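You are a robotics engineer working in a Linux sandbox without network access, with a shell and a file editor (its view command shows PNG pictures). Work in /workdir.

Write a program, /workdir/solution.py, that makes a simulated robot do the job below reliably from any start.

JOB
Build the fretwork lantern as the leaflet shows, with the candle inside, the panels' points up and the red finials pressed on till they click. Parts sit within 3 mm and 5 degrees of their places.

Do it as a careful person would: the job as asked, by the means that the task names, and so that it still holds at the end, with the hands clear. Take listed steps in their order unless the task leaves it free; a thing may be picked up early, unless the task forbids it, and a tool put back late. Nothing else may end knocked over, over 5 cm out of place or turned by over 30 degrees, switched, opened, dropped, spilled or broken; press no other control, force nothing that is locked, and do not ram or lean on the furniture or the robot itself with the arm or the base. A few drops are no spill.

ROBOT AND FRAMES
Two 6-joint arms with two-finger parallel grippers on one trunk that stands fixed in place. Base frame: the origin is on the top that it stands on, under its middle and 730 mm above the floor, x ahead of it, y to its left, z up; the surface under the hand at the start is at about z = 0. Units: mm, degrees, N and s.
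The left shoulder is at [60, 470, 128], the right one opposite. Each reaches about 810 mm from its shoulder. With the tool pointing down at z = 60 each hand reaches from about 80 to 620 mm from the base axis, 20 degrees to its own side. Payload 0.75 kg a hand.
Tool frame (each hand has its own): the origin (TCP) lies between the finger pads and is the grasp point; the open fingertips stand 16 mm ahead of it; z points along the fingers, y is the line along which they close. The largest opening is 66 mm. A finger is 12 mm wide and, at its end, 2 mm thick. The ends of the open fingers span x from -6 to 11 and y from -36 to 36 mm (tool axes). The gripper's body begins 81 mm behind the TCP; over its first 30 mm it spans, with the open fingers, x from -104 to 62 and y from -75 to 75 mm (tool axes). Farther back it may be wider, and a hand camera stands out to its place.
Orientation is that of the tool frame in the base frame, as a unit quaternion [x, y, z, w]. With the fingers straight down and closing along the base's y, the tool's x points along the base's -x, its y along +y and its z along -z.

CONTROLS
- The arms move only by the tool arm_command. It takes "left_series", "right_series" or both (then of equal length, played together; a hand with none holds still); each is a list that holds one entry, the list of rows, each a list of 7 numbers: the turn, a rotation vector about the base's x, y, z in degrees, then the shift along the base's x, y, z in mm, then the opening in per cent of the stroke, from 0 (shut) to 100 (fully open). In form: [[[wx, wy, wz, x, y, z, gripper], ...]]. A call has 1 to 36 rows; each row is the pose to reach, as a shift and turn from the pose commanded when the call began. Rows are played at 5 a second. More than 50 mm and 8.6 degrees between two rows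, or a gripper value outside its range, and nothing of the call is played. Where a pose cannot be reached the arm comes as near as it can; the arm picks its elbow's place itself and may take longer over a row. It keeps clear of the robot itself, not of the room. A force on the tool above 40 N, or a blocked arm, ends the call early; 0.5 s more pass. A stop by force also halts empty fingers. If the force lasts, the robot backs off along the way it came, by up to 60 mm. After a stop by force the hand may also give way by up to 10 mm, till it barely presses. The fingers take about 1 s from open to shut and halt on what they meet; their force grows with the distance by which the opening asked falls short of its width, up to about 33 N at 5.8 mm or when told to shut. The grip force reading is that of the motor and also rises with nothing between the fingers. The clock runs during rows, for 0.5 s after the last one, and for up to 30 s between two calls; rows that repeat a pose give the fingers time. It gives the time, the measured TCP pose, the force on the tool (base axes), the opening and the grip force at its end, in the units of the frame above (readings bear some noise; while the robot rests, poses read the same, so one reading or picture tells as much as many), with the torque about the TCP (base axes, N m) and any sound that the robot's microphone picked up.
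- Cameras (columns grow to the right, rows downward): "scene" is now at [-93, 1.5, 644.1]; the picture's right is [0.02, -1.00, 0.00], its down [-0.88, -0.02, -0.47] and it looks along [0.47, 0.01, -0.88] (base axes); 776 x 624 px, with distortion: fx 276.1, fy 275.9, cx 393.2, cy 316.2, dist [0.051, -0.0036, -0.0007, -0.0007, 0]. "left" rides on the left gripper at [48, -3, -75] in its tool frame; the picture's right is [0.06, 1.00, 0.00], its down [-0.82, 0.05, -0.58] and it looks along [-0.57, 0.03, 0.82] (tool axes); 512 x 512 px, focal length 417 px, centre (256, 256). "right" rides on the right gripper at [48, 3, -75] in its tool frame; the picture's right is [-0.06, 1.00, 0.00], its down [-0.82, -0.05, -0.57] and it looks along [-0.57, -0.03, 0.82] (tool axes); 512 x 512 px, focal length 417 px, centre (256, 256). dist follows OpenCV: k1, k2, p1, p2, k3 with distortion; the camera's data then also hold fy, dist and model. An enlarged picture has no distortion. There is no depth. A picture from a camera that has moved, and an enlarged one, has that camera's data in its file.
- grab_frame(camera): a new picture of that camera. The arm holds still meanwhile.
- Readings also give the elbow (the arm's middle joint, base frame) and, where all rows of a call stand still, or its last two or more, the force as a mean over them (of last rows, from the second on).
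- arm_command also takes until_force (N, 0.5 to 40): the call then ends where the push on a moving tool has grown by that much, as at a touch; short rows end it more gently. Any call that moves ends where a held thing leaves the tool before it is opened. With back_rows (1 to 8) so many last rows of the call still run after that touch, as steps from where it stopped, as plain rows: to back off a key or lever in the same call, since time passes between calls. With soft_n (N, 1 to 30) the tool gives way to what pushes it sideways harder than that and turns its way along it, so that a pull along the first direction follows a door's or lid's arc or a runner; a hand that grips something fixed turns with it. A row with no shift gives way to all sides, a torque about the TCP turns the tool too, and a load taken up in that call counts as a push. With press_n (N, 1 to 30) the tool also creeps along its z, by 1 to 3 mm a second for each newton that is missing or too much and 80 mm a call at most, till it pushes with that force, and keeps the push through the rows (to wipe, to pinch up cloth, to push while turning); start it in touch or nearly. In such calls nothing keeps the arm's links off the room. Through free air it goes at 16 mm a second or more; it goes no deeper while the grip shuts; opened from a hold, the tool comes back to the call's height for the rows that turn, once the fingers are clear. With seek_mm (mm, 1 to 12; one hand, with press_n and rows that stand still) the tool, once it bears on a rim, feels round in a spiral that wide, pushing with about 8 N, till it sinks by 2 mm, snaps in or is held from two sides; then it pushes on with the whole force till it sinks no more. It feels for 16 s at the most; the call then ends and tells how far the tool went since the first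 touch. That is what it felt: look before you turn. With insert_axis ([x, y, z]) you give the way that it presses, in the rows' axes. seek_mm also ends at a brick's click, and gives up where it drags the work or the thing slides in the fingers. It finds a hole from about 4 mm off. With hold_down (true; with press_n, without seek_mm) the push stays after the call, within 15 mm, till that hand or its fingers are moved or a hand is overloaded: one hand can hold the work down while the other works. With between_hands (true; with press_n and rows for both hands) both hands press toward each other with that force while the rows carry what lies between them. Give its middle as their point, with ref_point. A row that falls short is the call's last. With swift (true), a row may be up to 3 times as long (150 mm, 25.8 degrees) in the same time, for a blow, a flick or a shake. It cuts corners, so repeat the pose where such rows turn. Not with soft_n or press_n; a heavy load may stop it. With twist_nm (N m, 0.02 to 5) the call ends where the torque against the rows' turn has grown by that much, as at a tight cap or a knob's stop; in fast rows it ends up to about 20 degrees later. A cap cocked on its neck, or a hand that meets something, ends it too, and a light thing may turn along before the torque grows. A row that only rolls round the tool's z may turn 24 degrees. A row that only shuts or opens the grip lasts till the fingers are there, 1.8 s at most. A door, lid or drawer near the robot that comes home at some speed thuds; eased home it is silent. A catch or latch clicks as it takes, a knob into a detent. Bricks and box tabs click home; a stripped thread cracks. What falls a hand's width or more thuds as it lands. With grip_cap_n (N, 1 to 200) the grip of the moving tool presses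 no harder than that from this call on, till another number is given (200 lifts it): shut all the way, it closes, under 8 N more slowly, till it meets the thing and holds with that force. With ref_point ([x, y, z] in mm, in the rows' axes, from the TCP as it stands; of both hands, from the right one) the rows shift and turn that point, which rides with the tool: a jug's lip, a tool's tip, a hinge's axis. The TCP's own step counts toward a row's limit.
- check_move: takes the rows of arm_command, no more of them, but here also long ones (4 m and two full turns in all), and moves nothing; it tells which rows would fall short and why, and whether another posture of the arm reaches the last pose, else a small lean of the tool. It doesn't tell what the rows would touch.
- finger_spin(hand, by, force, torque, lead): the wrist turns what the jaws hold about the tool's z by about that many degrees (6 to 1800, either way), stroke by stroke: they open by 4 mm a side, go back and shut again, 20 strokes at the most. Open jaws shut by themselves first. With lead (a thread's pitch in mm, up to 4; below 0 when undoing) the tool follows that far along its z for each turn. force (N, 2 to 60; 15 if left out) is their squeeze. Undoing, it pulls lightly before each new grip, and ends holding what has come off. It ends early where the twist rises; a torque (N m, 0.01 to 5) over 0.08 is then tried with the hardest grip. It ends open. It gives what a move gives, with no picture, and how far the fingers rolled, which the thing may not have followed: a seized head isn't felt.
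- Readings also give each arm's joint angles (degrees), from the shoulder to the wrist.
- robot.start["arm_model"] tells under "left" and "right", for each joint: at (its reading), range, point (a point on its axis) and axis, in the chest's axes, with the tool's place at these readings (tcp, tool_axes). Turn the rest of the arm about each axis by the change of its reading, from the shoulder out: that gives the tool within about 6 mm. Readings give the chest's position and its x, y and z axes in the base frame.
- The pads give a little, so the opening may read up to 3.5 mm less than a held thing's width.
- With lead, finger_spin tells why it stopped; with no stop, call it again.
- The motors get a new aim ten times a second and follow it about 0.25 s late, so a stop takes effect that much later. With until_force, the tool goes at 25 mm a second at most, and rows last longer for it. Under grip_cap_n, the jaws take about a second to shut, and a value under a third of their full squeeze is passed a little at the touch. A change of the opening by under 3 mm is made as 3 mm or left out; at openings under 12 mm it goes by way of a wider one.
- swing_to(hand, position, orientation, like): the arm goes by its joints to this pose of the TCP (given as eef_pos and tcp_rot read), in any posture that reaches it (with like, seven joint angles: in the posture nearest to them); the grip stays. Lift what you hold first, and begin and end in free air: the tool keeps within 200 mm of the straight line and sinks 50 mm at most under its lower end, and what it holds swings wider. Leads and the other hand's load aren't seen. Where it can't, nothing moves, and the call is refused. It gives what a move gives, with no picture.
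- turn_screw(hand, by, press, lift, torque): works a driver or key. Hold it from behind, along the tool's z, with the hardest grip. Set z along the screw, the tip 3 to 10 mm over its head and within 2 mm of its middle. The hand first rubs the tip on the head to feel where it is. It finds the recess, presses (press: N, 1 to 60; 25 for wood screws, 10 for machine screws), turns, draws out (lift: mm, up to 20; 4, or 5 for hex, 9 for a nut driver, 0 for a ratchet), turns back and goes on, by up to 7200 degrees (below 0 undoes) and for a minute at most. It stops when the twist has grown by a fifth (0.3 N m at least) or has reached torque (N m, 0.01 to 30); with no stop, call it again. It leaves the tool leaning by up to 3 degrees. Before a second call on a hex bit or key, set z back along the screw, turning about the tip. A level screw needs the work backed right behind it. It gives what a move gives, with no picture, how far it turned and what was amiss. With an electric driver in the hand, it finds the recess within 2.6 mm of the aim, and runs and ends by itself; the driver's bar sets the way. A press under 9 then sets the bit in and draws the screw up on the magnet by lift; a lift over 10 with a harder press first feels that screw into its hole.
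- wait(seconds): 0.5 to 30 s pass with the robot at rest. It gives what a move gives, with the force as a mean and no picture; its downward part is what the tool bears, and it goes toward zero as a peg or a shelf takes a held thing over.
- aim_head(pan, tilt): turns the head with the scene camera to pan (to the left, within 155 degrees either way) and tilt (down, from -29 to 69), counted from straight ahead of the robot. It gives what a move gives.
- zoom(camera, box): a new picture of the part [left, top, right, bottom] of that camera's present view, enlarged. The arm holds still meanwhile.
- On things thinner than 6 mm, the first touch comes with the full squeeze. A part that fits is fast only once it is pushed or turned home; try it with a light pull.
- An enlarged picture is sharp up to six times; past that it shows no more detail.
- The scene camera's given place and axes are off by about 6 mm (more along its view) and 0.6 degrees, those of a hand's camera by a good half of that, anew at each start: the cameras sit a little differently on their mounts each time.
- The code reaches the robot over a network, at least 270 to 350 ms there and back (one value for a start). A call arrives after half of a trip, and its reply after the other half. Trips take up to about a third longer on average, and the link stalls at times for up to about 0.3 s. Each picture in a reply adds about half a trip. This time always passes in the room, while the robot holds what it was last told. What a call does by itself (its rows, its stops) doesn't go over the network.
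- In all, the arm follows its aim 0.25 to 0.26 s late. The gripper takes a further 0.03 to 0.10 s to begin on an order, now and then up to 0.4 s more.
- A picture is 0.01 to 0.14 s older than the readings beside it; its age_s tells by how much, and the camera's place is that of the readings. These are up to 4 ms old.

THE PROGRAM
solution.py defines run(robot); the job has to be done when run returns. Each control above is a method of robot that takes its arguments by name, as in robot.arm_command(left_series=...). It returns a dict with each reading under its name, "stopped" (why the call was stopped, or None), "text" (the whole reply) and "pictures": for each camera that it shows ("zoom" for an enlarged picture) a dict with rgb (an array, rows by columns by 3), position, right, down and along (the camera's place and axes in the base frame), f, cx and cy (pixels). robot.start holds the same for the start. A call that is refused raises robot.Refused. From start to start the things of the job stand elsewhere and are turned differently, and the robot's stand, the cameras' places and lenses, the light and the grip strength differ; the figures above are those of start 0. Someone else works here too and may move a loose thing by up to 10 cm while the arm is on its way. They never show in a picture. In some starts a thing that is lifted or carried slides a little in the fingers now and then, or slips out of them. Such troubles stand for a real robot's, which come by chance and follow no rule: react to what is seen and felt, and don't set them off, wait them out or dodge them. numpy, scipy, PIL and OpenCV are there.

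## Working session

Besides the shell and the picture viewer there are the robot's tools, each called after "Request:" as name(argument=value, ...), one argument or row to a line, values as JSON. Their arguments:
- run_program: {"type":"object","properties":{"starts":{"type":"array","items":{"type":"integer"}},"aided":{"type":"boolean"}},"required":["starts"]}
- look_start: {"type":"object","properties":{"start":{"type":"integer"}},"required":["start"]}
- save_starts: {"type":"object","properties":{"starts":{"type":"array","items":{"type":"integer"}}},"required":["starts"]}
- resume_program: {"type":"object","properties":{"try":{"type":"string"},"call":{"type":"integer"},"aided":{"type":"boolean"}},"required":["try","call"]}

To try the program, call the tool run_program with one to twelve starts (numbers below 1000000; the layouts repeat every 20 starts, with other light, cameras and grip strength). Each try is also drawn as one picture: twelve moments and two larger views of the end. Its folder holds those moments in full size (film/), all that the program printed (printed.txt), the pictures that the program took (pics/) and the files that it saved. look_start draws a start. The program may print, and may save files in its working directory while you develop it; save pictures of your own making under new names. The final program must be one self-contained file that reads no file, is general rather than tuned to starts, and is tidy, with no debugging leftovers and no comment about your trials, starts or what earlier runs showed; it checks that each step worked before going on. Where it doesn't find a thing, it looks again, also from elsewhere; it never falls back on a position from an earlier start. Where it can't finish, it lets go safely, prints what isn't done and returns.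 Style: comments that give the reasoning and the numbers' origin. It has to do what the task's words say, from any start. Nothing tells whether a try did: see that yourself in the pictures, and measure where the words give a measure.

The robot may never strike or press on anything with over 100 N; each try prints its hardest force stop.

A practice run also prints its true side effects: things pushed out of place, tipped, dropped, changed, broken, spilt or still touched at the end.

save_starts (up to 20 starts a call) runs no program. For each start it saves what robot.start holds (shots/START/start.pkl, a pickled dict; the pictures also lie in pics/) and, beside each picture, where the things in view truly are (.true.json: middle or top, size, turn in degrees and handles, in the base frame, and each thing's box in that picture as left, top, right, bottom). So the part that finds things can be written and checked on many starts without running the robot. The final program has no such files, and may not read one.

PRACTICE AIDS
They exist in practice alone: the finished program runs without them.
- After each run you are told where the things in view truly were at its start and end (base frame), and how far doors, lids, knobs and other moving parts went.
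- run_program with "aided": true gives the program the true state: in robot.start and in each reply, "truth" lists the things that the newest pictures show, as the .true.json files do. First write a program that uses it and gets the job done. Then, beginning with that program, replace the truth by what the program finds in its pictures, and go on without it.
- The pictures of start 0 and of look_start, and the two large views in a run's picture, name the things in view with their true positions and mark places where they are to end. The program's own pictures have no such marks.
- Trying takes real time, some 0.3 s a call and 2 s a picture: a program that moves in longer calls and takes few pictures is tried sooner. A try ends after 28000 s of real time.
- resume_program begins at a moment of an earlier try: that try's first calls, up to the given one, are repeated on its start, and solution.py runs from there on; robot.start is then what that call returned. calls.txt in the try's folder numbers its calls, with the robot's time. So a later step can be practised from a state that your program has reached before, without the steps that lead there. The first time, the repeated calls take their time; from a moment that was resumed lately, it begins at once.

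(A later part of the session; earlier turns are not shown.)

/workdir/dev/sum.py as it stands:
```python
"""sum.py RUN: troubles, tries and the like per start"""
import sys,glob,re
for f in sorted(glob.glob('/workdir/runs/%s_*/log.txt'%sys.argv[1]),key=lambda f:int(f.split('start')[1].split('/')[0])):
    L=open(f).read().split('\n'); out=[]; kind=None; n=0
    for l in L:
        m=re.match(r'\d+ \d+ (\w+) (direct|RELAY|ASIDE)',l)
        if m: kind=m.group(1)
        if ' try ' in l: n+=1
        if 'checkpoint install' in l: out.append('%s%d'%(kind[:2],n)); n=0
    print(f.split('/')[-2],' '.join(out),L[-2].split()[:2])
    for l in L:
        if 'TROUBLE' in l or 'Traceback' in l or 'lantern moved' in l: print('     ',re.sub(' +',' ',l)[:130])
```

Request:
run_program(
  starts=[4015,4017,4005,4000,4001,4002,4003,4004,4006,4007,4008,4009],
)

```text
start 4015: the program ran to its end; ended at 550 s after 248 calls; force stops 0; side effects: none; picture: runs/068_start4015/film.png
truly, at the start (base frame, mm): lantern foot middle [58.0, 261.0, 11.0], turned 128.0 degrees; grooved post middle [173.0, 336.0, 75.0], turned 0.0 degrees; fretwork panel middle [303.0, 322.0, 56.0], turned 0.0 degrees; grooved post middle [173.0, 282.0, 75.0], turned 90.0 degrees; fretwork panel middle [303.0, 268.0, 56.0], turned 0.0 degrees; grooved post middle [173.0, 228.0, 75.0], turned -90.0 degrees; fretwork panel middle [303.0, 218.0, 56.0], turned 0.0 degrees; grooved post middle [173.0, 174.0, 75.0], turned 0.0 degrees; fretwork panel middle [303.0, 168.0, 56.0], turned 0.0 degrees; brass candle cup middle [267.0, -46.0, 7.0], turned -84.0 degrees; votive candle middle [199.0, -188.0, 20.0], turned -133.0 degrees; lantern roof middle [343.0, -154.0, 17.0], turned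 -91.0 degrees; brass cowl middle [195.0, -318.0, 20.0], turned 153.0 degrees; wooden finial middle [254.0, 89.0, 12.0], turned 61.0 degrees; wooden finial middle [-69.0, -99.0, 12.0], turned 172.0 degrees; wooden finial middle [140.0, -104.0, 12.0], turned 70.0 degrees
truly, at the end (base frame, mm): lantern foot middle [58.0, 261.0, 11.0], turned 128.0 degrees; grooved post middle [173.0, 336.0, 75.0], turned 0.0 degrees; fretwork panel middle [303.0, 322.0, 56.0], turned 0.0 degrees; grooved post middle [173.0, 282.0, 75.0], turned 90.0 degrees; fretwork panel middle [303.0, 268.0, 56.0], turned 0.0 degrees; grooved post middle [173.0, 228.0, 75.0], turned -90.0 degrees; fretwork panel middle [303.0, 218.0, 56.0], turned 0.0 degrees; grooved post middle [173.0, 174.0, 75.0], turned 0.0 degrees; fretwork panel middle [303.0, 168.0, 56.0], turned 0.0 degrees; brass candle cup middle [267.0, -46.0, 7.0], turned -84.0 degrees; votive candle middle [199.0, -188.0, 20.0], turned -133.0 degrees; lantern roof middle [343.0, -154.0, 17.0], turned -91.0 degrees; brass cowl middle [195.0, -318.0, 20.0], turned 153.0 degrees; wooden finial middle [430.0, 341.0, 12.0], turned 107.0 degrees; wooden finial middle [-69.0, -99.0, 12.0], turned 172.0 degrees; wooden finial middle [140.0, -104.0, 12.0], turned 70.0 degrees
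Trouble: the left arm was stopped: out of reach.
Trouble: the left arm was stopped: out of reach.
Trouble: the left arm was stopped: out of reach.
Trouble: the left arm was stopped: out of reach.
Trouble: the left arm was stopped: out of reach.
Trouble: the left arm was stopped: out of reach.
Trouble: the left arm was stopped: out of reach.
Trouble: the left arm was stopped: out of reach.
Trouble: the left arm was stopped: out of reach.
Trouble: the left arm was stopped: out of reach.
Trouble: the left arm was stopped: out of reach.
Trouble: the left arm was stopped: out of reach.
Not yet built in: cup (1), candle (1), post (4), panel (4), roof (1), finial (4), cowl (1)

start 4017: the program ran to its end; ended at 1622 s after 756 calls; force stops 0; side effects: none; picture: runs/068_start4017/film.png
truly, at the start (base frame, mm): lantern foot middle [228.0, 48.0, 11.0], turned -88.0 degrees; grooved post middle [173.0, 336.0, 75.0], turned 0.0 degrees; fretwork panel middle [303.0, 322.0, 56.0], turned 0.0 degrees; grooved post middle [173.0, 282.0, 75.0], turned 90.0 degrees; fretwork panel middle [303.0, 268.0, 56.0], turned 0.0 degrees; grooved post middle [173.0, 228.0, 75.0], turned -90.0 degrees; fretwork panel middle [303.0, 218.0, 56.0], turned 0.0 degrees; grooved post middle [173.0, 174.0, 75.0], turned 0.0 degrees; fretwork panel middle [303.0, 168.0, 56.0], turned 0.0 degrees; brass candle cup middle [376.0, 14.0, 7.0], turned 176.0 degrees; votive candle middle [376.0, 99.0, 20.0], turned -10.0 degrees; lantern roof middle [345.0, -183.0, 17.0], turned -84.0 degrees; brass cowl middle [305.0, -318.0, 20.0], turned -30.0 degrees; wooden finial middle [-28.0, -212.0, 12.0], turned -125.0 degrees; wooden finial middle [100.0, -144.0, 12.0],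 turned 0.0 degrees; wooden finial middle [112.0, 4.0, 12.0], turned -107.0 degrees
truly, at the end (base frame, mm): lantern foot middle [258.0, 37.0, 11.0], turned -111.0 degrees; grooved post middle [199.0, 11.0, 77.0], turned 158.0 degrees; fretwork panel middle [301.0, 20.0, 74.0], turned 69.0 degrees; grooved post middle [232.0, 96.0, 77.0], turned 69.0 degrees; fretwork panel middle [274.0, 80.0, 74.0], turned -21.0 degrees; grooved post middle [284.0, -23.0, 77.0], turned -111.0 degrees; fretwork panel middle [215.0, 53.0, 74.0], turned -111.0 degrees; grooved post middle [317.0, 63.0, 77.0], turned -21.0 degrees; fretwork panel middle [242.0, -7.0, 74.0], turned 159.0 degrees; brass candle cup middle [258.0, 36.0, 24.0], turned 171.0 degrees; votive candle middle [259.0, 36.0, 40.0], turned 0.0 degrees; lantern roof middle [258.0, 37.0, 132.0], turned -111.0 degrees; brass cowl middle [258.0, 37.0, 150.0], turned 9.0 degrees; wooden finial middle [199.0, 11.0, 149.0], turned 155.0 degrees; wooden finial middle [232.0, 97.0, 149.0], turned -66.0 degrees; wooden finial middle [284.0, -23.0, 149.0], turned -53.0 degrees
Trouble: the foot isn't where it was.
Trouble: the panel has caught on something.
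The lantern is built.

start 4005: the program ran to its end; ended at 1169 s after 612 calls; force stops 0; side effects: none; picture: runs/068_start4005/film.png
truly, at the start (base frame, mm): lantern foot middle [108.0, 209.0, 11.0], turned 134.0 degrees; grooved post middle [223.0, 286.0, 75.0], turned 0.0 degrees; fretwork panel middle [353.0, 272.0, 56.0], turned 0.0 degrees; grooved post middle [223.0, 232.0, 75.0], turned 90.0 degrees; fretwork panel middle [353.0, 218.0, 56.0], turned 0.0 degrees; grooved post middle [223.0, 178.0, 75.0], turned -90.0 degrees; fretwork panel middle [353.0, 168.0, 56.0], turned 0.0 degrees; grooved post middle [223.0, 124.0, 75.0], turned 0.0 degrees; fretwork panel middle [353.0, 118.0, 56.0], turned 0.0 degrees; brass candle cup middle [241.0, -238.0, 7.0], turned 68.0 degrees; votive candle middle [386.0, -37.0, 20.0], turned 10.0 degrees; lantern roof middle [398.0, -205.0, 17.0], turned -90.0 degrees; brass cowl middle [91.0, -244.0, 20.0], turned 33.0 degrees; wooden finial middle [300.0, -401.0, 12.0], turned 104.0 degrees; wooden finial middle [326.0, 63.0, 12.0], turned -43.0 degrees; wooden finial middle [257.0, 38.0, 12.0], turned -90.0 degrees
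truly, at the end (base frame, mm): lantern foot middle [275.0, 20.0, 11.0], turned -11.0 degrees; grooved post middle [221.0, -16.0, 77.0], turned 169.0 degrees; fretwork panel middle [321.0, 10.0, 74.0], turned 78.0 degrees; grooved post middle [239.0, 74.0, 77.0], turned 79.0 degrees; fretwork panel middle [285.0, 65.0, 74.0], turned -12.0 degrees; grooved post middle [312.0, -34.0, 77.0], turned -101.0 degrees; fretwork panel middle [231.0, 30.0, 74.0], turned -102.0 degrees; grooved post middle [330.0, 56.0, 77.0], turned -11.0 degrees; fretwork panel middle [353.0, 118.0, 56.0], turned 0.0 degrees; brass candle cup middle [276.0, 21.0, 24.0], turned 88.0 degrees; votive candle middle [277.0, 21.0, 40.0], turned 29.0 degrees; lantern roof middle [398.0, -205.0, 17.0], turned -90.0 degrees; brass cowl middle [91.0, -244.0, 20.0], turned 33.0 degrees; wooden finial middle [300.0, -401.0, 12.0], turned 104.0 degrees; wooden finial middle [224.0, -143.0, 12.0], turned -73.0 degrees; wooden finial middle [265.0, -320.0, 12.0], turned -29.0 degrees
Trouble: neither arm can bring the panel to its place.
Trouble: neither arm can bring the panel to its place.
Trouble: neither arm can bring the panel to its place.
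Trouble: neither arm can bring the panel to its place.
Trouble: neither arm can bring the panel to its place.
Trouble: neither arm can bring the panel to its place.
Trouble: neither arm can bring the panel to its place.
Trouble: neither arm can bring the panel to its place.
Trouble: neither arm can bring the panel to its place.
Trouble: neither arm can bring the panel to its place.
Trouble: neither arm can bring the panel to its place.
Trouble: neither arm can bring the panel to its place.
Not yet built in: panel (1), roof (1), finial (4), cowl (1)

start 4000: the program ran to its end; ended at 1413 s after 650 calls; force stops 0; side effects: none; picture: runs/068_start4000/film.png
truly, at the start (base frame, mm): lantern foot middle [220.0, 24.0, 11.0], turned 168.0 degrees; grooved post middle [173.0, 336.0, 75.0], turned 0.0 degrees; fretwork panel middle [303.0, 322.0, 56.0], turned 0.0 degrees; grooved post middle [173.0, 282.0, 75.0], turned 90.0 degrees; fretwork panel middle [303.0, 268.0, 56.0], turned 0.0 degrees; grooved post middle [173.0, 228.0, 75.0], turned -90.0 degrees; fretwork panel middle [303.0, 218.0, 56.0], turned 0.0 degrees; grooved post middle [173.0, 174.0, 75.0], turned 0.0 degrees; fretwork panel middle [303.0, 168.0, 56.0], turned 0.0 degrees; brass candle cup middle [429.0, -285.0, 7.0], turned 40.0 degrees; votive candle middle [160.0, -102.0, 20.0], turned -34.0 degrees; lantern roof middle [348.0, -155.0, 17.0], turned -90.0 degrees; brass cowl middle [40.0, -316.0, 20.0], turned -137.0 degrees; wooden finial middle [341.0, -352.0, 12.0], turned -132.0 degrees; wooden finial middle [384.0, 98.0, 12.0], turned -40.0 degrees; wooden finial middle [362.0, 46.0, 12.0], turned -123.0 degrees
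truly, at the end (base frame, mm): lantern foot middle [235.0, 58.0, 11.0], turned 151.0 degrees; grooved post middle [298.0, 75.0, 77.0], turned -29.0 degrees; fretwork panel middle [276.0, 35.0, 74.0], turned 61.0 degrees; grooved post middle [217.0, 120.0, 77.0], turned 60.0 degrees; fretwork panel middle [258.0, 97.0, 74.0], turned -29.0 degrees; grooved post middle [252.0, -5.0, 77.0], turned -120.0 degrees; fretwork panel middle [195.0, 80.0, 74.0], turned 61.0 degrees; grooved post middle [172.0, 40.0, 77.0], turned 150.0 degrees; fretwork panel middle [212.0, 17.0, 74.0], turned -29.0 degrees; lantern roof middle [235.0, 58.0, 132.0], turned -29.0 degrees; brass cowl middle [236.0, 59.0, 150.0], turned 148.0 degrees; wooden finial middle [172.0, 40.0, 149.0], turned -101.0 degrees; wooden finial middle [298.0, 75.0, 149.0], turned -42.0 degrees; wooden finial middle [252.0, -5.0, 149.0], turned -141.0 degrees; wooden finial middle [217.0, 120.0, 149.0], turned 161.0 degrees
Trouble: the lantern isn't where it was.
The lantern is built.

start 4001: the program ran to its end; ended at 1262 s after 562 calls; force stops 0; side effects: none; picture: runs/068_start4001/film.png
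truly, at the start (base frame, mm): lantern foot middle [342.0, 39.0, 11.0], turned 165.0 degrees; grooved post middle [273.0, 336.0, 75.0], turned 0.0 degrees; fretwork panel middle [403.0, 322.0, 56.0], turned 0.0 degrees; grooved post middle [273.0, 282.0, 75.0], turned 90.0 degrees; fretwork panel middle [403.0, 268.0, 56.0], turned 0.0 degrees; grooved post middle [273.0, 228.0, 75.0], turned -90.0 degrees; fretwork panel middle [403.0, 218.0, 56.0], turned 0.0 degrees; grooved post middle [273.0, 174.0, 75.0], turned 0.0 degrees; fretwork panel middle [403.0, 168.0, 56.0], turned 0.0 degrees; brass candle cup middle [96.0, 53.0, 7.0], turned -50.0 degrees; votive candle middle [109.0, -230.0, 20.0], turned 85.0 degrees; lantern roof middle [418.0, -128.0, 15.0], turned -89.0 degrees; brass cowl middle [216.0, -140.0, 20.0], turned 118.0 degrees; wooden finial middle [280.0, -270.0, 12.0], turned -18.0 degrees; wooden finial middle [342.0, -265.0, 12.0], turned 111.0 degrees; wooden finial middle [435.0, -312.0, 12.0], turned -131.0 degrees
truly, at the end (base frame, mm): lantern foot middle [270.0, 44.0, 11.0], turned -110.0 degrees; grooved post middle [297.0, -15.0, 77.0], turned -110.0 degrees; fretwork panel middle [254.0, 1.0, 74.0], turned 160.0 degrees; grooved post middle [211.0, 17.0, 77.0], turned 160.0 degrees; fretwork panel middle [314.0, 29.0, 74.0], turned 70.0 degrees; grooved post middle [329.0, 72.0, 77.0], turned -21.0 degrees; fretwork panel middle [285.0, 88.0, 74.0], turned -20.0 degrees; grooved post middle [242.0, 104.0, 77.0], turned 70.0 degrees; fretwork panel middle [227.0, 60.0, 74.0], turned -110.0 degrees; brass candle cup middle [270.0, 45.0, 24.0], turned -85.0 degrees; votive candle middle [270.0, 45.0, 40.0], turned 80.0 degrees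; lantern roof middle [270.0, 45.0, 132.0], turned -110.0 degrees; brass cowl middle [270.0, 45.0, 150.0], turned 128.0 degrees; wooden finial middle [297.0, -15.0, 149.0], turned 22.0 degrees; wooden finial middle [242.0, 104.0, 149.0], turned 59.0 degrees; wooden finial middle [211.0, 17.0, 149.0], turned -106.0 degrees
The lantern is built.

start 4002: the program ran to its end; ended at 1289 s after 565 calls; force stops 0; side effects: none; picture: runs/068_start4002/film.png
truly, at the start (base frame, mm): lantern foot middle [163.0, 17.0, 11.0], turned 131.0 degrees; grooved post middle [173.0, 336.0, 75.0], turned 0.0 degrees; fretwork panel middle [303.0, 322.0, 56.0], turned 0.0 degrees; grooved post middle [173.0, 282.0, 75.0], turned 90.0 degrees; fretwork panel middle [303.0, 268.0, 56.0], turned 0.0 degrees; grooved post middle [173.0, 228.0, 75.0], turned -90.0 degrees; fretwork panel middle [303.0, 218.0, 56.0], turned 0.0 degrees; grooved post middle [173.0, 174.0, 75.0], turned 0.0 degrees; fretwork panel middle [303.0, 168.0, 56.0], turned 0.0 degrees; brass candle cup middle [142.0, -193.0, 7.0], turned 7.0 degrees; votive candle middle [295.0, -44.0, 20.0], turned 117.0 degrees; lantern roof middle [348.0, -155.0, 17.0], turned -90.0 degrees; brass cowl middle [344.0, -300.0, 20.0], turned 136.0 degrees; wooden finial middle [20.0, -196.0, 12.0], turned -27.0 degrees; wooden finial middle [249.0, -227.0, 12.0], turned 117.0 degrees; wooden finial middle [288.0, 101.0, 12.0], turned 123.0 degrees
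truly, at the end (base frame, mm): lantern foot middle [270.0, 59.0, 11.0], turned 80.0 degrees; grooved post middle [232.0, 111.0, 77.0], turned 80.0 degrees; grooved post middle [307.0, 5.0, 77.0], turned -100.0 degrees; fretwork panel middle [225.0, 66.0, 74.0], turned -100.0 degrees; grooved post middle [216.0, 21.0, 77.0], turned 170.0 degrees; lantern roof middle [269.0, 58.0, 132.0], turned -100.0 degrees; brass cowl middle [270.0, 58.0, 150.0], turned 171.0 degrees; wooden finial middle [216.0, 21.0, 149.0], turned -36.0 degrees; wooden finial middle [232.0, 111.0, 149.0], turned 108.0 degrees; wooden finial middle [307.0, 5.0, 149.0], turned 141.0 degrees; wooden finial middle [323.0, 96.0, 149.0], turned -48.0 degrees
The lantern is built.

start 4003: the program ran to its end; ended at 1331 s after 636 calls; force stops 0; side effects: none; picture: runs/068_start4003/film.png
truly, at the start (base frame, mm): lantern foot middle [228.0, 40.0, 11.0], turned -85.0 degrees; grooved post middle [173.0, 336.0, 75.0], turned 0.0 degrees; fretwork panel middle [303.0, 322.0, 56.0], turned 0.0 degrees; grooved post middle [173.0, 282.0, 75.0], turned 90.0 degrees; fretwork panel middle [303.0, 268.0, 56.0], turned 0.0 degrees; grooved post middle [173.0, 228.0, 75.0], turned -90.0 degrees; fretwork panel middle [303.0, 218.0, 56.0], turned 0.0 degrees; grooved post middle [173.0, 174.0, 75.0], turned 0.0 degrees; fretwork panel middle [303.0, 168.0, 56.0], turned 0.0 degrees; brass candle cup middle [177.0, -354.0, 7.0], turned -34.0 degrees; votive candle middle [339.0, -47.0, 20.0], turned 141.0 degrees; lantern roof middle [348.0, -155.0, 17.0], turned -90.0 degrees; brass cowl middle [20.0, -289.0, 20.0], turned 144.0 degrees; wooden finial middle [98.0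, -332.0, 12.0], turned -17.0 degrees; wooden finial middle [27.0, -76.0, 12.0], turned -121.0 degrees; wooden finial middle [82.0, -84.0, 12.0], turned 78.0 degrees
truly, at the end (base frame, mm): lantern foot middle [241.0, 42.0, 11.0], turned -110.0 degrees; grooved post middle [182.0, 15.0, 77.0], turned 159.0 degrees; fretwork panel middle [284.0, 26.0, 74.0], turned 69.0 degrees; grooved post middle [214.0, 101.0, 77.0], turned 69.0 degrees; fretwork panel middle [258.0, 85.0, 74.0], turned -21.0 degrees; grooved post middle [268.0, -17.0, 77.0], turned -110.0 degrees; fretwork panel middle [198.0, 59.0, 74.0], turned 69.0 degrees; grooved post middle [300.0, 69.0, 77.0], turned -20.0 degrees; fretwork panel middle [225.0, -1.0, 74.0], turned -21.0 degrees; brass candle cup middle [241.0, 42.0, 24.0], turned -85.0 degrees; votive candle middle [241.0, 42.0, 40.0], turned 118.0 degrees; lantern roof middle [241.0, 42.0, 132.0], turned -110.0 degrees; brass cowl middle [20.0, -289.0, 20.0], turned 144.0 degrees; wooden finial middle [300.0, 69.0, 149.0], turned -144.0 degrees; wooden finial middle [-65.0, -79.0, 12.0], turned -128.0 degrees; wooden finial middle [214.0, 102.0, 149.0], turned 42.0 degrees
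Trouble: the right arm was stopped: stopped in row 13 (right hand): the held thing left the tool; the commanded pose is now the measured one.
Trouble: the finial isn't where it was.
Trouble: neither arm can bring the finial to its place.
Trouble: neither arm can bring the finial to its place.
Trouble: neither arm can bring the finial to its place.
Trouble: neither arm can bring the finial to its place.
Trouble: neither arm can bring the finial to its place.
Trouble: neither arm can bring the finial to its place.
Trouble: neither arm can bring the finial to its place.
Trouble: neither arm can bring the finial to its place.
Trouble: neither arm can bring the finial to its place.
Trouble: neither arm can bring the finial to its place.
Trouble: neither arm can bring the finial to its place.
Not yet built in: finial (1), cowl (1)

start 4004: the program ran to its end; ended at 1486 s after 667 calls; force stops 0; side effects: none; picture: runs/068_start4004/film.png
truly, at the start (base frame, mm): lantern foot middle [274.0, 1.0, 11.0], turned -96.0 degrees; grooved post middle [173.0, 336.0, 75.0], turned 0.0 degrees; fretwork panel middle [303.0, 322.0, 56.0], turned 0.0 degrees; grooved post middle [173.0, 282.0, 75.0], turned 90.0 degrees; fretwork panel middle [303.0, 268.0, 56.0], turned 0.0 degrees; grooved post middle [173.0, 228.0, 75.0], turned -90.0 degrees; fretwork panel middle [303.0, 218.0, 56.0], turned 0.0 degrees; grooved post middle [173.0, 174.0, 75.0], turned 0.0 degrees; fretwork panel middle [303.0, 168.0, 56.0], turned 0.0 degrees; brass candle cup middle [117.0, -346.0, 7.0], turned -74.0 degrees; votive candle middle [205.0, -247.0, 20.0], turned -50.0 degrees; lantern roof middle [348.0, -155.0, 17.0], turned -90.0 degrees; brass cowl middle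 [454.0, -298.0, 20.0], turned -39.0 degrees; wooden finial middle [153.0, -104.0, 12.0], turned -131.0 degrees; wooden finial middle [80.0, -181.0, 12.0], turned 163.0 degrees; wooden finial middle [104.0, -286.0, 12.0], turned 137.0 degrees
truly, at the end (base frame, mm): lantern foot middle [284.0, 38.0, 11.0], turned -111.0 degrees; grooved post middle [344.0, 65.0, 77.0], turned -21.0 degrees; fretwork panel middle [328.0, 22.0, 74.0], turned 69.0 degrees; grooved post middle [258.0, 98.0, 77.0], turned 69.0 degrees; fretwork panel middle [301.0, 81.0, 74.0], turned -21.0 degrees; grooved post middle [311.0, -21.0, 77.0], turned -111.0 degrees; fretwork panel middle [242.0, 55.0, 74.0], turned -111.0 degrees; grooved post middle [225.0, 12.0, 77.0], turned 159.0 degrees; fretwork panel middle [268.0, -5.0, 74.0], turned 159.0 degrees; brass candle cup middle [284.0, 39.0, 24.0], turned -171.0 degrees; votive candle middle [284.0, 39.0, 40.0], turned -41.0 degrees; lantern roof middle [284.0, 38.0, 132.0], turned -111.0 degrees; brass cowl middle [283.0, 38.0, 150.0], turned -1.0 degrees; wooden finial middle [344.0, 65.0, 149.0], turned 177.0 degrees; wooden finial middle [225.0, 12.0, 149.0], turned 171.0 degrees; wooden finial middle [258.0, 98.0, 149.0], turned 41.0 degrees
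The lantern is built.

start 4006: the program ran to its end; ended at 1383 s after 621 calls; force stops 0; side effects: none; picture: runs/068_start4006/film.png
truly, at the start (base frame, mm): lantern foot middle [190.0, 42.0, 11.0], turned -89.0 degrees; grooved post middle [173.0, 336.0, 75.0], turned 0.0 degrees; fretwork panel middle [303.0, 322.0, 56.0], turned 0.0 degrees; grooved post middle [173.0, 282.0, 75.0], turned 90.0 degrees; fretwork panel middle [303.0, 268.0, 56.0], turned 0.0 degrees; grooved post middle [173.0, 228.0, 75.0], turned -90.0 degrees; fretwork panel middle [303.0, 218.0, 56.0], turned 0.0 degrees; grooved post middle [173.0, 174.0, 75.0], turned 0.0 degrees; fretwork panel middle [303.0, 168.0, 56.0], turned 0.0 degrees; brass candle cup middle [66.0, -161.0, 7.0], turned -152.0 degrees; votive candle middle [150.0, -76.0, 20.0], turned 18.0 degrees; lantern roof middle [348.0, -155.0, 17.0], turned -90.0 degrees; brass cowl middle [316.0, 22.0, 20.0], turned 96.0 degrees; wooden finial middle [222.0, -220.0, 12.0], turned 128.0 degrees; wooden finial middle [165.0, -340.0, 12.0], turned -39.0 degrees; wooden finial middle [252.0, -292.0, 12.0], turned 70.0 degrees
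truly, at the end (base frame, mm): lantern foot middle [247.0, 35.0, 11.0], turned -31.0 degrees; grooved post middle [263.0, -28.0, 77.0], turned -121.0 degrees; fretwork panel middle [271.0, 75.0, 74.0], turned -31.0 degrees; grooved post middle [184.0, 19.0, 77.0], turned 149.0 degrees; fretwork panel middle [208.0, 58.0, 74.0], turned 59.0 degrees; grooved post middle [310.0, 51.0, 77.0], turned -31.0 degrees; fretwork panel middle [223.0, -5.0, 74.0], turned 149.0 degrees; grooved post middle [231.0, 98.0, 77.0], turned 59.0 degrees; fretwork panel middle [287.0, 11.0, 74.0], turned 59.0 degrees; brass candle cup middle [247.0, 35.0, 24.0], turned -152.0 degrees; votive candle middle [246.0, 34.0, 40.0], turned 33.0 degrees; lantern roof middle [248.0, 35.0, 132.0], turned -31.0 degrees; brass cowl middle [248.0, 36.0, 150.0], turned 126.0 degrees; wooden finial middle [310.0, 51.0, 149.0], turned 100.0 degrees; wooden finial middle [263.0, -28.0, 149.0], turned -82.0 degrees; wooden finial middle [184.0, 19.0, 149.0], turned 56.0 degrees
The lantern is built.

start 4007: the program ran to its end; ended at 1367 s after 601 calls; force stops 0; side effects: none; picture: runs/068_start4007/film.png
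truly, at the start (base frame, mm): lantern foot middle [175.0, -36.0, 11.0], turned 37.0 degrees; grooved post middle [173.0, 336.0, 75.0], turned 0.0 degrees; fretwork panel middle [303.0, 322.0, 56.0], turned 0.0 degrees; grooved post middle [173.0, 282.0, 75.0], turned 90.0 degrees; fretwork panel middle [303.0, 268.0, 56.0], turned 0.0 degrees; grooved post middle [173.0, 228.0, 75.0], turned -90.0 degrees; fretwork panel middle [303.0, 218.0, 56.0], turned 0.0 degrees; grooved post middle [173.0, 174.0, 75.0], turned 0.0 degrees; fretwork panel middle [303.0, 168.0, 56.0], turned 0.0 degrees; brass candle cup middle [203.0, -280.0, 7.0], turned 0.0 degrees; votive candle middle [109.0, -173.0, 20.0], turned 37.0 degrees; lantern roof middle [359.0, -154.0, 17.0], turned -94.0 degrees; brass cowl middle [272.0, -381.0, 20.0], turned 103.0 degrees; wooden finial middle [-10.0, -204.0, 12.0], turned -68.0 degrees; wooden finial middle [18.0, 91.0, 12.0], turned 13.0 degrees; wooden finial middle [47.0, -130.0, 12.0], turned 5.0 degrees
truly, at the end (base frame, mm): lantern foot middle [258.0, 41.0, 11.0], turned 70.0 degrees; grooved post middle [317.0, 69.0, 77.0], turned -20.0 degrees; fretwork panel middle [301.0, 26.0, 74.0], turned 70.0 degrees; grooved post middle [230.0, 101.0, 77.0], turned 70.0 degrees; fretwork panel middle [273.0, 85.0, 74.0], turned -20.0 degrees; grooved post middle [285.0, -18.0, 77.0], turned -110.0 degrees; fretwork panel middle [215.0, 57.0, 74.0], turned -110.0 degrees; grooved post middle [199.0, 14.0, 77.0], turned 160.0 degrees; fretwork panel middle [242.0, -3.0, 74.0], turned 160.0 degrees; brass candle cup middle [258.0, 42.0, 24.0], turned -4.0 degrees; votive candle middle [258.0, 43.0, 40.0], turned -13.0 degrees; lantern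 roof middle [257.0, 42.0, 132.0], turned -20.0 degrees; brass cowl middle [257.0, 41.0, 150.0], turned 159.0 degrees; wooden finial middle [199.0, 14.0, 149.0], turned -132.0 degrees; wooden finial middle [285.0, -18.0, 149.0], turned 100.0 degrees; wooden finial middle [230.0, 101.0, 149.0], turned -30.0 degrees
The lantern is built.

start 4008: the program ran to its end; ended at 1456 s after 637 calls; force stops 0; side effects: none; picture: runs/068_start4008/film.png
truly, at the start (base frame, mm): lantern foot middle [345.0, 14.0, 11.0], turned 114.0 degrees; grooved post middle [273.0, 336.0, 75.0], turned 0.0 degrees; fretwork panel middle [403.0, 322.0, 56.0], turned 0.0 degrees; grooved post middle [273.0, 282.0, 75.0], turned 90.0 degrees; fretwork panel middle [403.0, 268.0, 56.0], turned 0.0 degrees; grooved post middle [273.0, 228.0, 75.0], turned -90.0 degrees; fretwork panel middle [403.0, 218.0, 56.0], turned 0.0 degrees; grooved post middle [273.0, 174.0, 75.0], turned 0.0 degrees; fretwork panel middle [403.0, 168.0, 56.0], turned 0.0 degrees; brass candle cup middle [71.0, -155.0, 7.0], turned 108.0 degrees; votive candle middle [243.0, -334.0, 20.0], turned 145.0 degrees; lantern roof middle [394.0, -205.0, 14.0], turned -97.0 degrees; brass cowl middle [530.0, -343.0, 20.0], turned 41.0 degrees; wooden finial middle [77.0, 145.0, 12.0], turned -52.0 degrees; wooden finial middle [157.0, -76.0, 12.0], turned 97.0 degrees; wooden finial middle [263.0, -252.0, 12.0], turned 37.0 degrees
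truly, at the end (base frame, mm): lantern foot middle [269.0, 45.0, 11.0], turned 160.0 degrees; grooved post middle [210.0, 18.0, 77.0], turned 161.0 degrees; fretwork panel middle [312.0, 29.0, 74.0], turned 70.0 degrees; grooved post middle [242.0, 104.0, 77.0], turned 70.0 degrees; fretwork panel middle [285.0, 88.0, 74.0], turned -20.0 degrees; grooved post middle [297.0, -14.0, 77.0], turned -110.0 degrees; fretwork panel middle [226.0, 61.0, 74.0], turned 70.0 degrees; grooved post middle [328.0, 72.0, 77.0], turned -20.0 degrees; fretwork panel middle [254.0, 2.0, 74.0], turned 159.0 degrees; brass candle cup middle [269.0, 46.0, 24.0], turned 87.0 degrees; votive candle middle [270.0, 47.0, 40.0], turned -175.0 degrees; lantern roof middle [269.0, 46.0, 132.0], turned 160.0 degrees; brass cowl middle [270.0, 46.0, 150.0], turned 97.0 degrees; wooden finial middle [210.0, 18.0, 149.0], turned -72.0 degrees; wooden finial middle [242.0, 104.0, 149.0], turned 63.0 degrees; wooden finial middle [297.0, -14.0, 149.0], turned -58.0 degrees
Trouble: the right arm was stopped: stopped in row 13 (right hand): the held thing left the tool; the commanded pose is now the measured one.
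Trouble: the right arm was stopped: stopped in row 9 (right hand): the held thing left the tool; the commanded pose is now the measured one.
The lantern is built.

start 4009: the program ran to its end; ended at 1393 s after 618 calls; force stops 0; side effects: none; picture: runs/068_start4009/film.png
truly, at the start (base frame, mm): lantern foot middle [109.0, 232.0, 11.0], turned -30.0 degrees; grooved post middle [273.0, 336.0, 75.0], turned 0.0 degrees; fretwork panel middle [403.0, 322.0, 56.0], turned 0.0 degrees; grooved post middle [273.0, 282.0, 75.0], turned 90.0 degrees; fretwork panel middle [403.0, 268.0, 56.0], turned 0.0 degrees; grooved post middle [273.0, 228.0, 75.0], turned -90.0 degrees; fretwork panel middle [403.0, 218.0, 56.0], turned 0.0 degrees; grooved post middle [273.0, 174.0, 75.0], turned 0.0 degrees; fretwork panel middle [403.0, 168.0, 56.0], turned 0.0 degrees; brass candle cup middle [414.0, 57.0, 7.0], turned -171.0 degrees; votive candle middle [163.0, -150.0, 20.0], turned -67.0 degrees; lantern roof middle [454.0, -181.0, 17.0], turned -88.0 degrees; brass cowl middle [367.0, -318.0, 20.0], turned 157.0 degrees; wooden finial middle [475.0, 126.0, 12.0], turned 69.0 degrees; wooden finial middle [227.0, -300.0, 12.0], turned 180.0 degrees; wooden finial middle [398.0, -16.0, 12.0], turned 169.0 degrees
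truly, at the end (base frame, mm): lantern foot middle [259.0, 40.0, 11.0], turned -21.0 degrees; grooved post middle [199.0, 14.0, 77.0], turned 159.0 degrees; grooved post middle [232.0, 100.0, 77.0], turned 69.0 degrees; grooved post middle [285.0, -19.0, 77.0], turned -111.0 degrees; fretwork panel middle [215.0, 57.0, 74.0], turned 69.0 degrees; grooved post middle [318.0, 67.0, 77.0], turned -21.0 degrees; fretwork panel middle [243.0, -3.0, 74.0], turned 159.0 degrees; votive candle middle [257.0, 40.0, 40.0], turned -88.0 degrees; lantern roof middle [258.0, 40.0, 132.0], turned -111.0 degrees; brass cowl middle [257.0, 39.0, 150.0], turned -149.0 degrees; wooden finial middle [318.0, 67.0, 149.0], turned 69.0 degrees; wooden finial middle [232.0, 100.0, 149.0], turned -171.0 degrees; wooden finial middle [285.0, -19.0, 149.0], turned -137.0 degrees; wooden finial middle [199.0, 14.0, 149.0], turned 116.0 degrees; sliding fretwork lid middle [156.0, 790.0, 22.0], turned -90.0 degrees
The lantern is built.
```

```bash
cd /workdir; python3 dev/sum.py 068 | grep -v "neither arm\|out of reach"; echo; grep -n "" runs/068_start4015/log.txt | sed -n 20,70p | cut -c1-420
```

```text
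068_start4000 cu1 ca1 po3 po3 po4 po2 pa1 pa1 pa1 pa1 ro1 fi1 fi2 fi1 fi1 co1 ['650', '1412']
      141 372 TROUBLE the lantern isn't where it was
068_start4001 cu1 ca1 po1 po3 po1 po1 pa2 pa1 pa1 pa3 ro1 fi1 fi1 fi1 fi1 co1 ['562', '1262']
068_start4002 cu1 ca1 po1 po1 po1 po1 pa1 pa1 pa1 pa1 ro1 fi1 fi1 fi1 fi1 co1 ['565', '1289']
068_start4003 cu1 ca1 po1 po2 po1 po1 pa1 pa1 pa1 pa1 ro1 fi1 fi1 fi1 ['636', '1327']
      402 915 TROUBLE the right arm was stopped: stopped in row 13 (right hand): the held thing left the tool; the commanded pose is now
      519 1178 TROUBLE the finial isn't where it was
068_start4004 cu1 ca1 po1 po3 po5 po2 pa1 pa1 pa2 pa3 ro1 fi1 fi1 fi2 fi1 co1 ['667', '1486']
068_start4005 cu2 ca1 po4 po4 po3 po4 pa3 pa1 pa1 ['612', '1165']
068_start4006 cu1 ca1 po4 po3 po2 po2 pa1 pa1 pa2 pa1 ro1 fi1 fi1 fi2 fi2 co1 ['621', '1383']
068_start4007 cu1 ca1 po1 po3 po2 po1 pa1 pa1 pa2 pa1 ro2 fi1 fi1 fi1 fi1 co1 ['601', '1367']
068_start4008 cu1 ca1 po2 po1 po3 po1 pa1 pa1 pa1 pa2 ro1 fi1 fi1 fi1 fi1 co1 ['637', '1456']
      64 195 TROUBLE the right arm was stopped: stopped in row 13 (right hand): the held thing left the tool; the commanded pose is now 
      439 1015 TROUBLE the right arm was stopped: stopped in row 9 (right hand): the held thing left the tool; the commanded pose is now
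068_start4009 cu1 ca1 po2 po4 po2 po1 pa1 pa1 pa1 pa3 ro1 fi1 fi2 fi1 fi1 co1 ['618', '1392']
068_start4015  ['248', '546']
068_start4017 cu2 ca1 po4 po4 po2 po1 pa1 pa1 pa3 pa8 ro1 fi1 fi1 fi1 fi1 co1 ['756', '1622']
      73 214 TROUBLE the foot isn't where it was
      499 1083 TROUBLE the panel has caught on something

20:40 84    found post 0 [170.8, 173.3, 20.1, 0.0, -0.1, -0.0]
21:40 84    found post 0 [170.9, 335.4, 19.9, 0.0, -0.1, -0.1]
22:40 84    found post 0 [170.8, 281.2, 19.8, -0.1, 0.0, 90.3]
23:40 84    found post 0 [171.4, 227.9, 20.0, 0.6, -0.1, -90.5]
24:40 84    found panel 0 [299.7, 268.3, 4.1, 2.0, 0.4, 0.1]
25:40 84    found panel 0 [298.9, 168.3, 4.4, 2.0, 0.8, 0.1]
26:40 84    found panel 0 [299.7, 218.5, 4.1, -0.7, 3.3, -179.9]
27:40 84    found panel 0 [300.6, 318.8, 3.7, -2.7, 0.3, 0.1]
28:40 84    found roof 0 [341.2, -155.7, 11.1, -0.0, 0.0, -1.3]
29:40 84    found cowl 0 [192.1, -320.0, -0.4, 0.1, 0.0, 0.0]
30:40 84    found cup 0 [264.0, -47.0, -0.2, 0.1, 0.6, -0.0]
31:40 84    found candle 0 [196.4, -189.3, -0.3, -0.1, -0.2, -0.0]
32:40 84    found finial 0 [14.8, -276.6, -0.4, -0.5, -0.4, 0.0]
33:40 84    found finial 0 [-72.3, -99.5, -0.3, -0.3, -0.1, 0.0]
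34:40 84    found finial 0 [137.6, -105.2, -0.3, -0.1, -0.5, -0.0]
35:40 84    found finial 0 [251.2, 87.6, -0.3, 0.2, -0.3, -0.0]
36:40 84 site [260.0, 60.0, 0.0, 0.0, 0.0, 80.0] [inf, 9.6, 19.5] foot [55.4, 260.5, -0.0, 0.0, 0.0, 37.4]
37:40 84 checkpoint find_kit0
38:40 84 finial ASIDE left 4.8 lean 0 [251.2, 87.6, -0.3, 0.3, -0.1, -60.0] [430.0, 340.0, 0.0, 0.0, 0.0, -15.0]
39:42 114    seen 0.98 [ 0.46  0.72 -1.27  0.57  0.54 -0.  ]
40:44 119       settle [ 0.61  1.37 -0.67] [0.22 0.05 0.01] [-0.13  0.05  0.08 -0.07  0.09 -0.08]
41:45 121       settle [ 0.34 -0.98  0.11] [-0.06 -0.1  -0.07] [ 0.05  0.09 -0.19 -0.07 -0.01  0.02]
42:46 123       settle [-0.24  0.67 -0.77] [0.14 0.19 0.06] [-0.07  0.09  0.03  0.13  0.09 -0.08]
43:47 125       settle [ 0.49 -0.18 -0.6 ] [-0.05  0.   -0.01] [-0.06  0.1  -0.03  0.03 -0.11 -0.08]
44:50 128    hold [ 0.89 -0.07 -1.58 -0.46  0.17 -0.01] 21.4
45:56 161    seen 1.0 [ 0.32  0.47 -0.86  0.45 -0.   -0.  ]
46:56 161 foot direct left 16.4 lean 25 [55.4, 260.5, -0.0, 0.0, 0.0, 37.4] [260.0, 60.0, 0.0, 0.0, 0.0, 80.0]
47:58 172    seen 1.0 [-0.16 -0.49 -0.13 -0.09  0.1   0.03]
48:60 177    ! arm_command None ["left hand out of reach, approached as far as the arm can: row 1 (row 1: the arm would meet the robot's body; short by 6.0 mm and 0.0 degrees)"]
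49:60 177 TROUBLE the left arm was stopped: out of reach
50:72 190    lantern 1.0 249 [ 0.11  0.41  0.13  0.02 -0.03 -0.01]
51:72 190 foot direct left 18.2 lean 25 [55.3, 260.0, -0.1, -0.1, 0.2, 37.4] [260.0, 60.0, 0.0, 0.0, 0.0, 80.0]
52:74 204    seen 1.0 [ 0.07 -0.08  0.1  -0.04  0.03  0.  ]
53:76 209    ! arm_command None ["left hand out of reach, approached as far as the arm can: row 1 (row 1: the arm would meet the robot's body; short by 6.0 mm and 0.0 degrees)"]
54:76 209 TROUBLE the left arm was stopped: out of reach
55:88 223    lantern 1.0 249 [ 0.    0.44  0.12  0.02 -0.03 -0.01]
56:88 223 foot direct left 20.2 lean 25 [55.3, 259.9, -0.0, -0.1, 0.2, 37.4] [260.0, 60.0, 0.0, 0.0, 0.0, 80.0]
57:90 236    seen 1.0 [ 0.02  0.08  0.12 -0.   -0.04  0.04]
58:92 242    ! arm_command None ["left hand out of reach, approached as far as the arm can: row 1 (row 1: the arm would meet the robot's body; short by 6.0 mm and 1.0 degrees)"]
59:92 242 TROUBLE the left arm was stopped: out of reach
60:104 255    lantern 1.0 249 [-0.03  0.32  0.1   0.02 -0.03 -0.05]
61:104 255 foot direct left 22.2 lean 25 [55.3, 260.0, 0.1, -0.1, 0.2, 37.5] [260.0, 60.0, 0.0, 0.0, 0.0, 80.0]
62:106 269    seen 1.0 [ 0.02  0.13 -0.12  0.02  0.   -0.04]
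63:108 274    ! arm_command None ["left hand out of reach, approached as far as the arm can: row 1 (row 1: the arm would meet the robot's body; short by 5.0 mm and 0.0 degrees)"]
64:108 274 TROUBLE the left arm was stopped: out of reach
65:120 288    lantern 1.0 249 [-0.03  0.24  0.12  0.02 -0.03 -0.01]
66:120 288 foot direct left 24.3 lean 25 [55.4, 260.1, -0.0, -0.1, 0.2, 37.4] [260.0, 60.0, 0.0, 0.0, 0.0, 80.0]
67:122 301    seen 1.0 [-0.1  -0.05 -0.05  0.01 -0.01  0.01]
68:124 307    ! arm_command None ["left hand out of reach, approached as far as the arm can: row 1 (row 1: the arm would meet the robot's body; short by 7.0 mm and 0.0 degrees)"]
69:124 307 TROUBLE the left arm was stopped: out of reach
70:136 320    lantern 1.0 249 [ 0.09  0.32  0.12  0.02 -0.03 -0.03]
```

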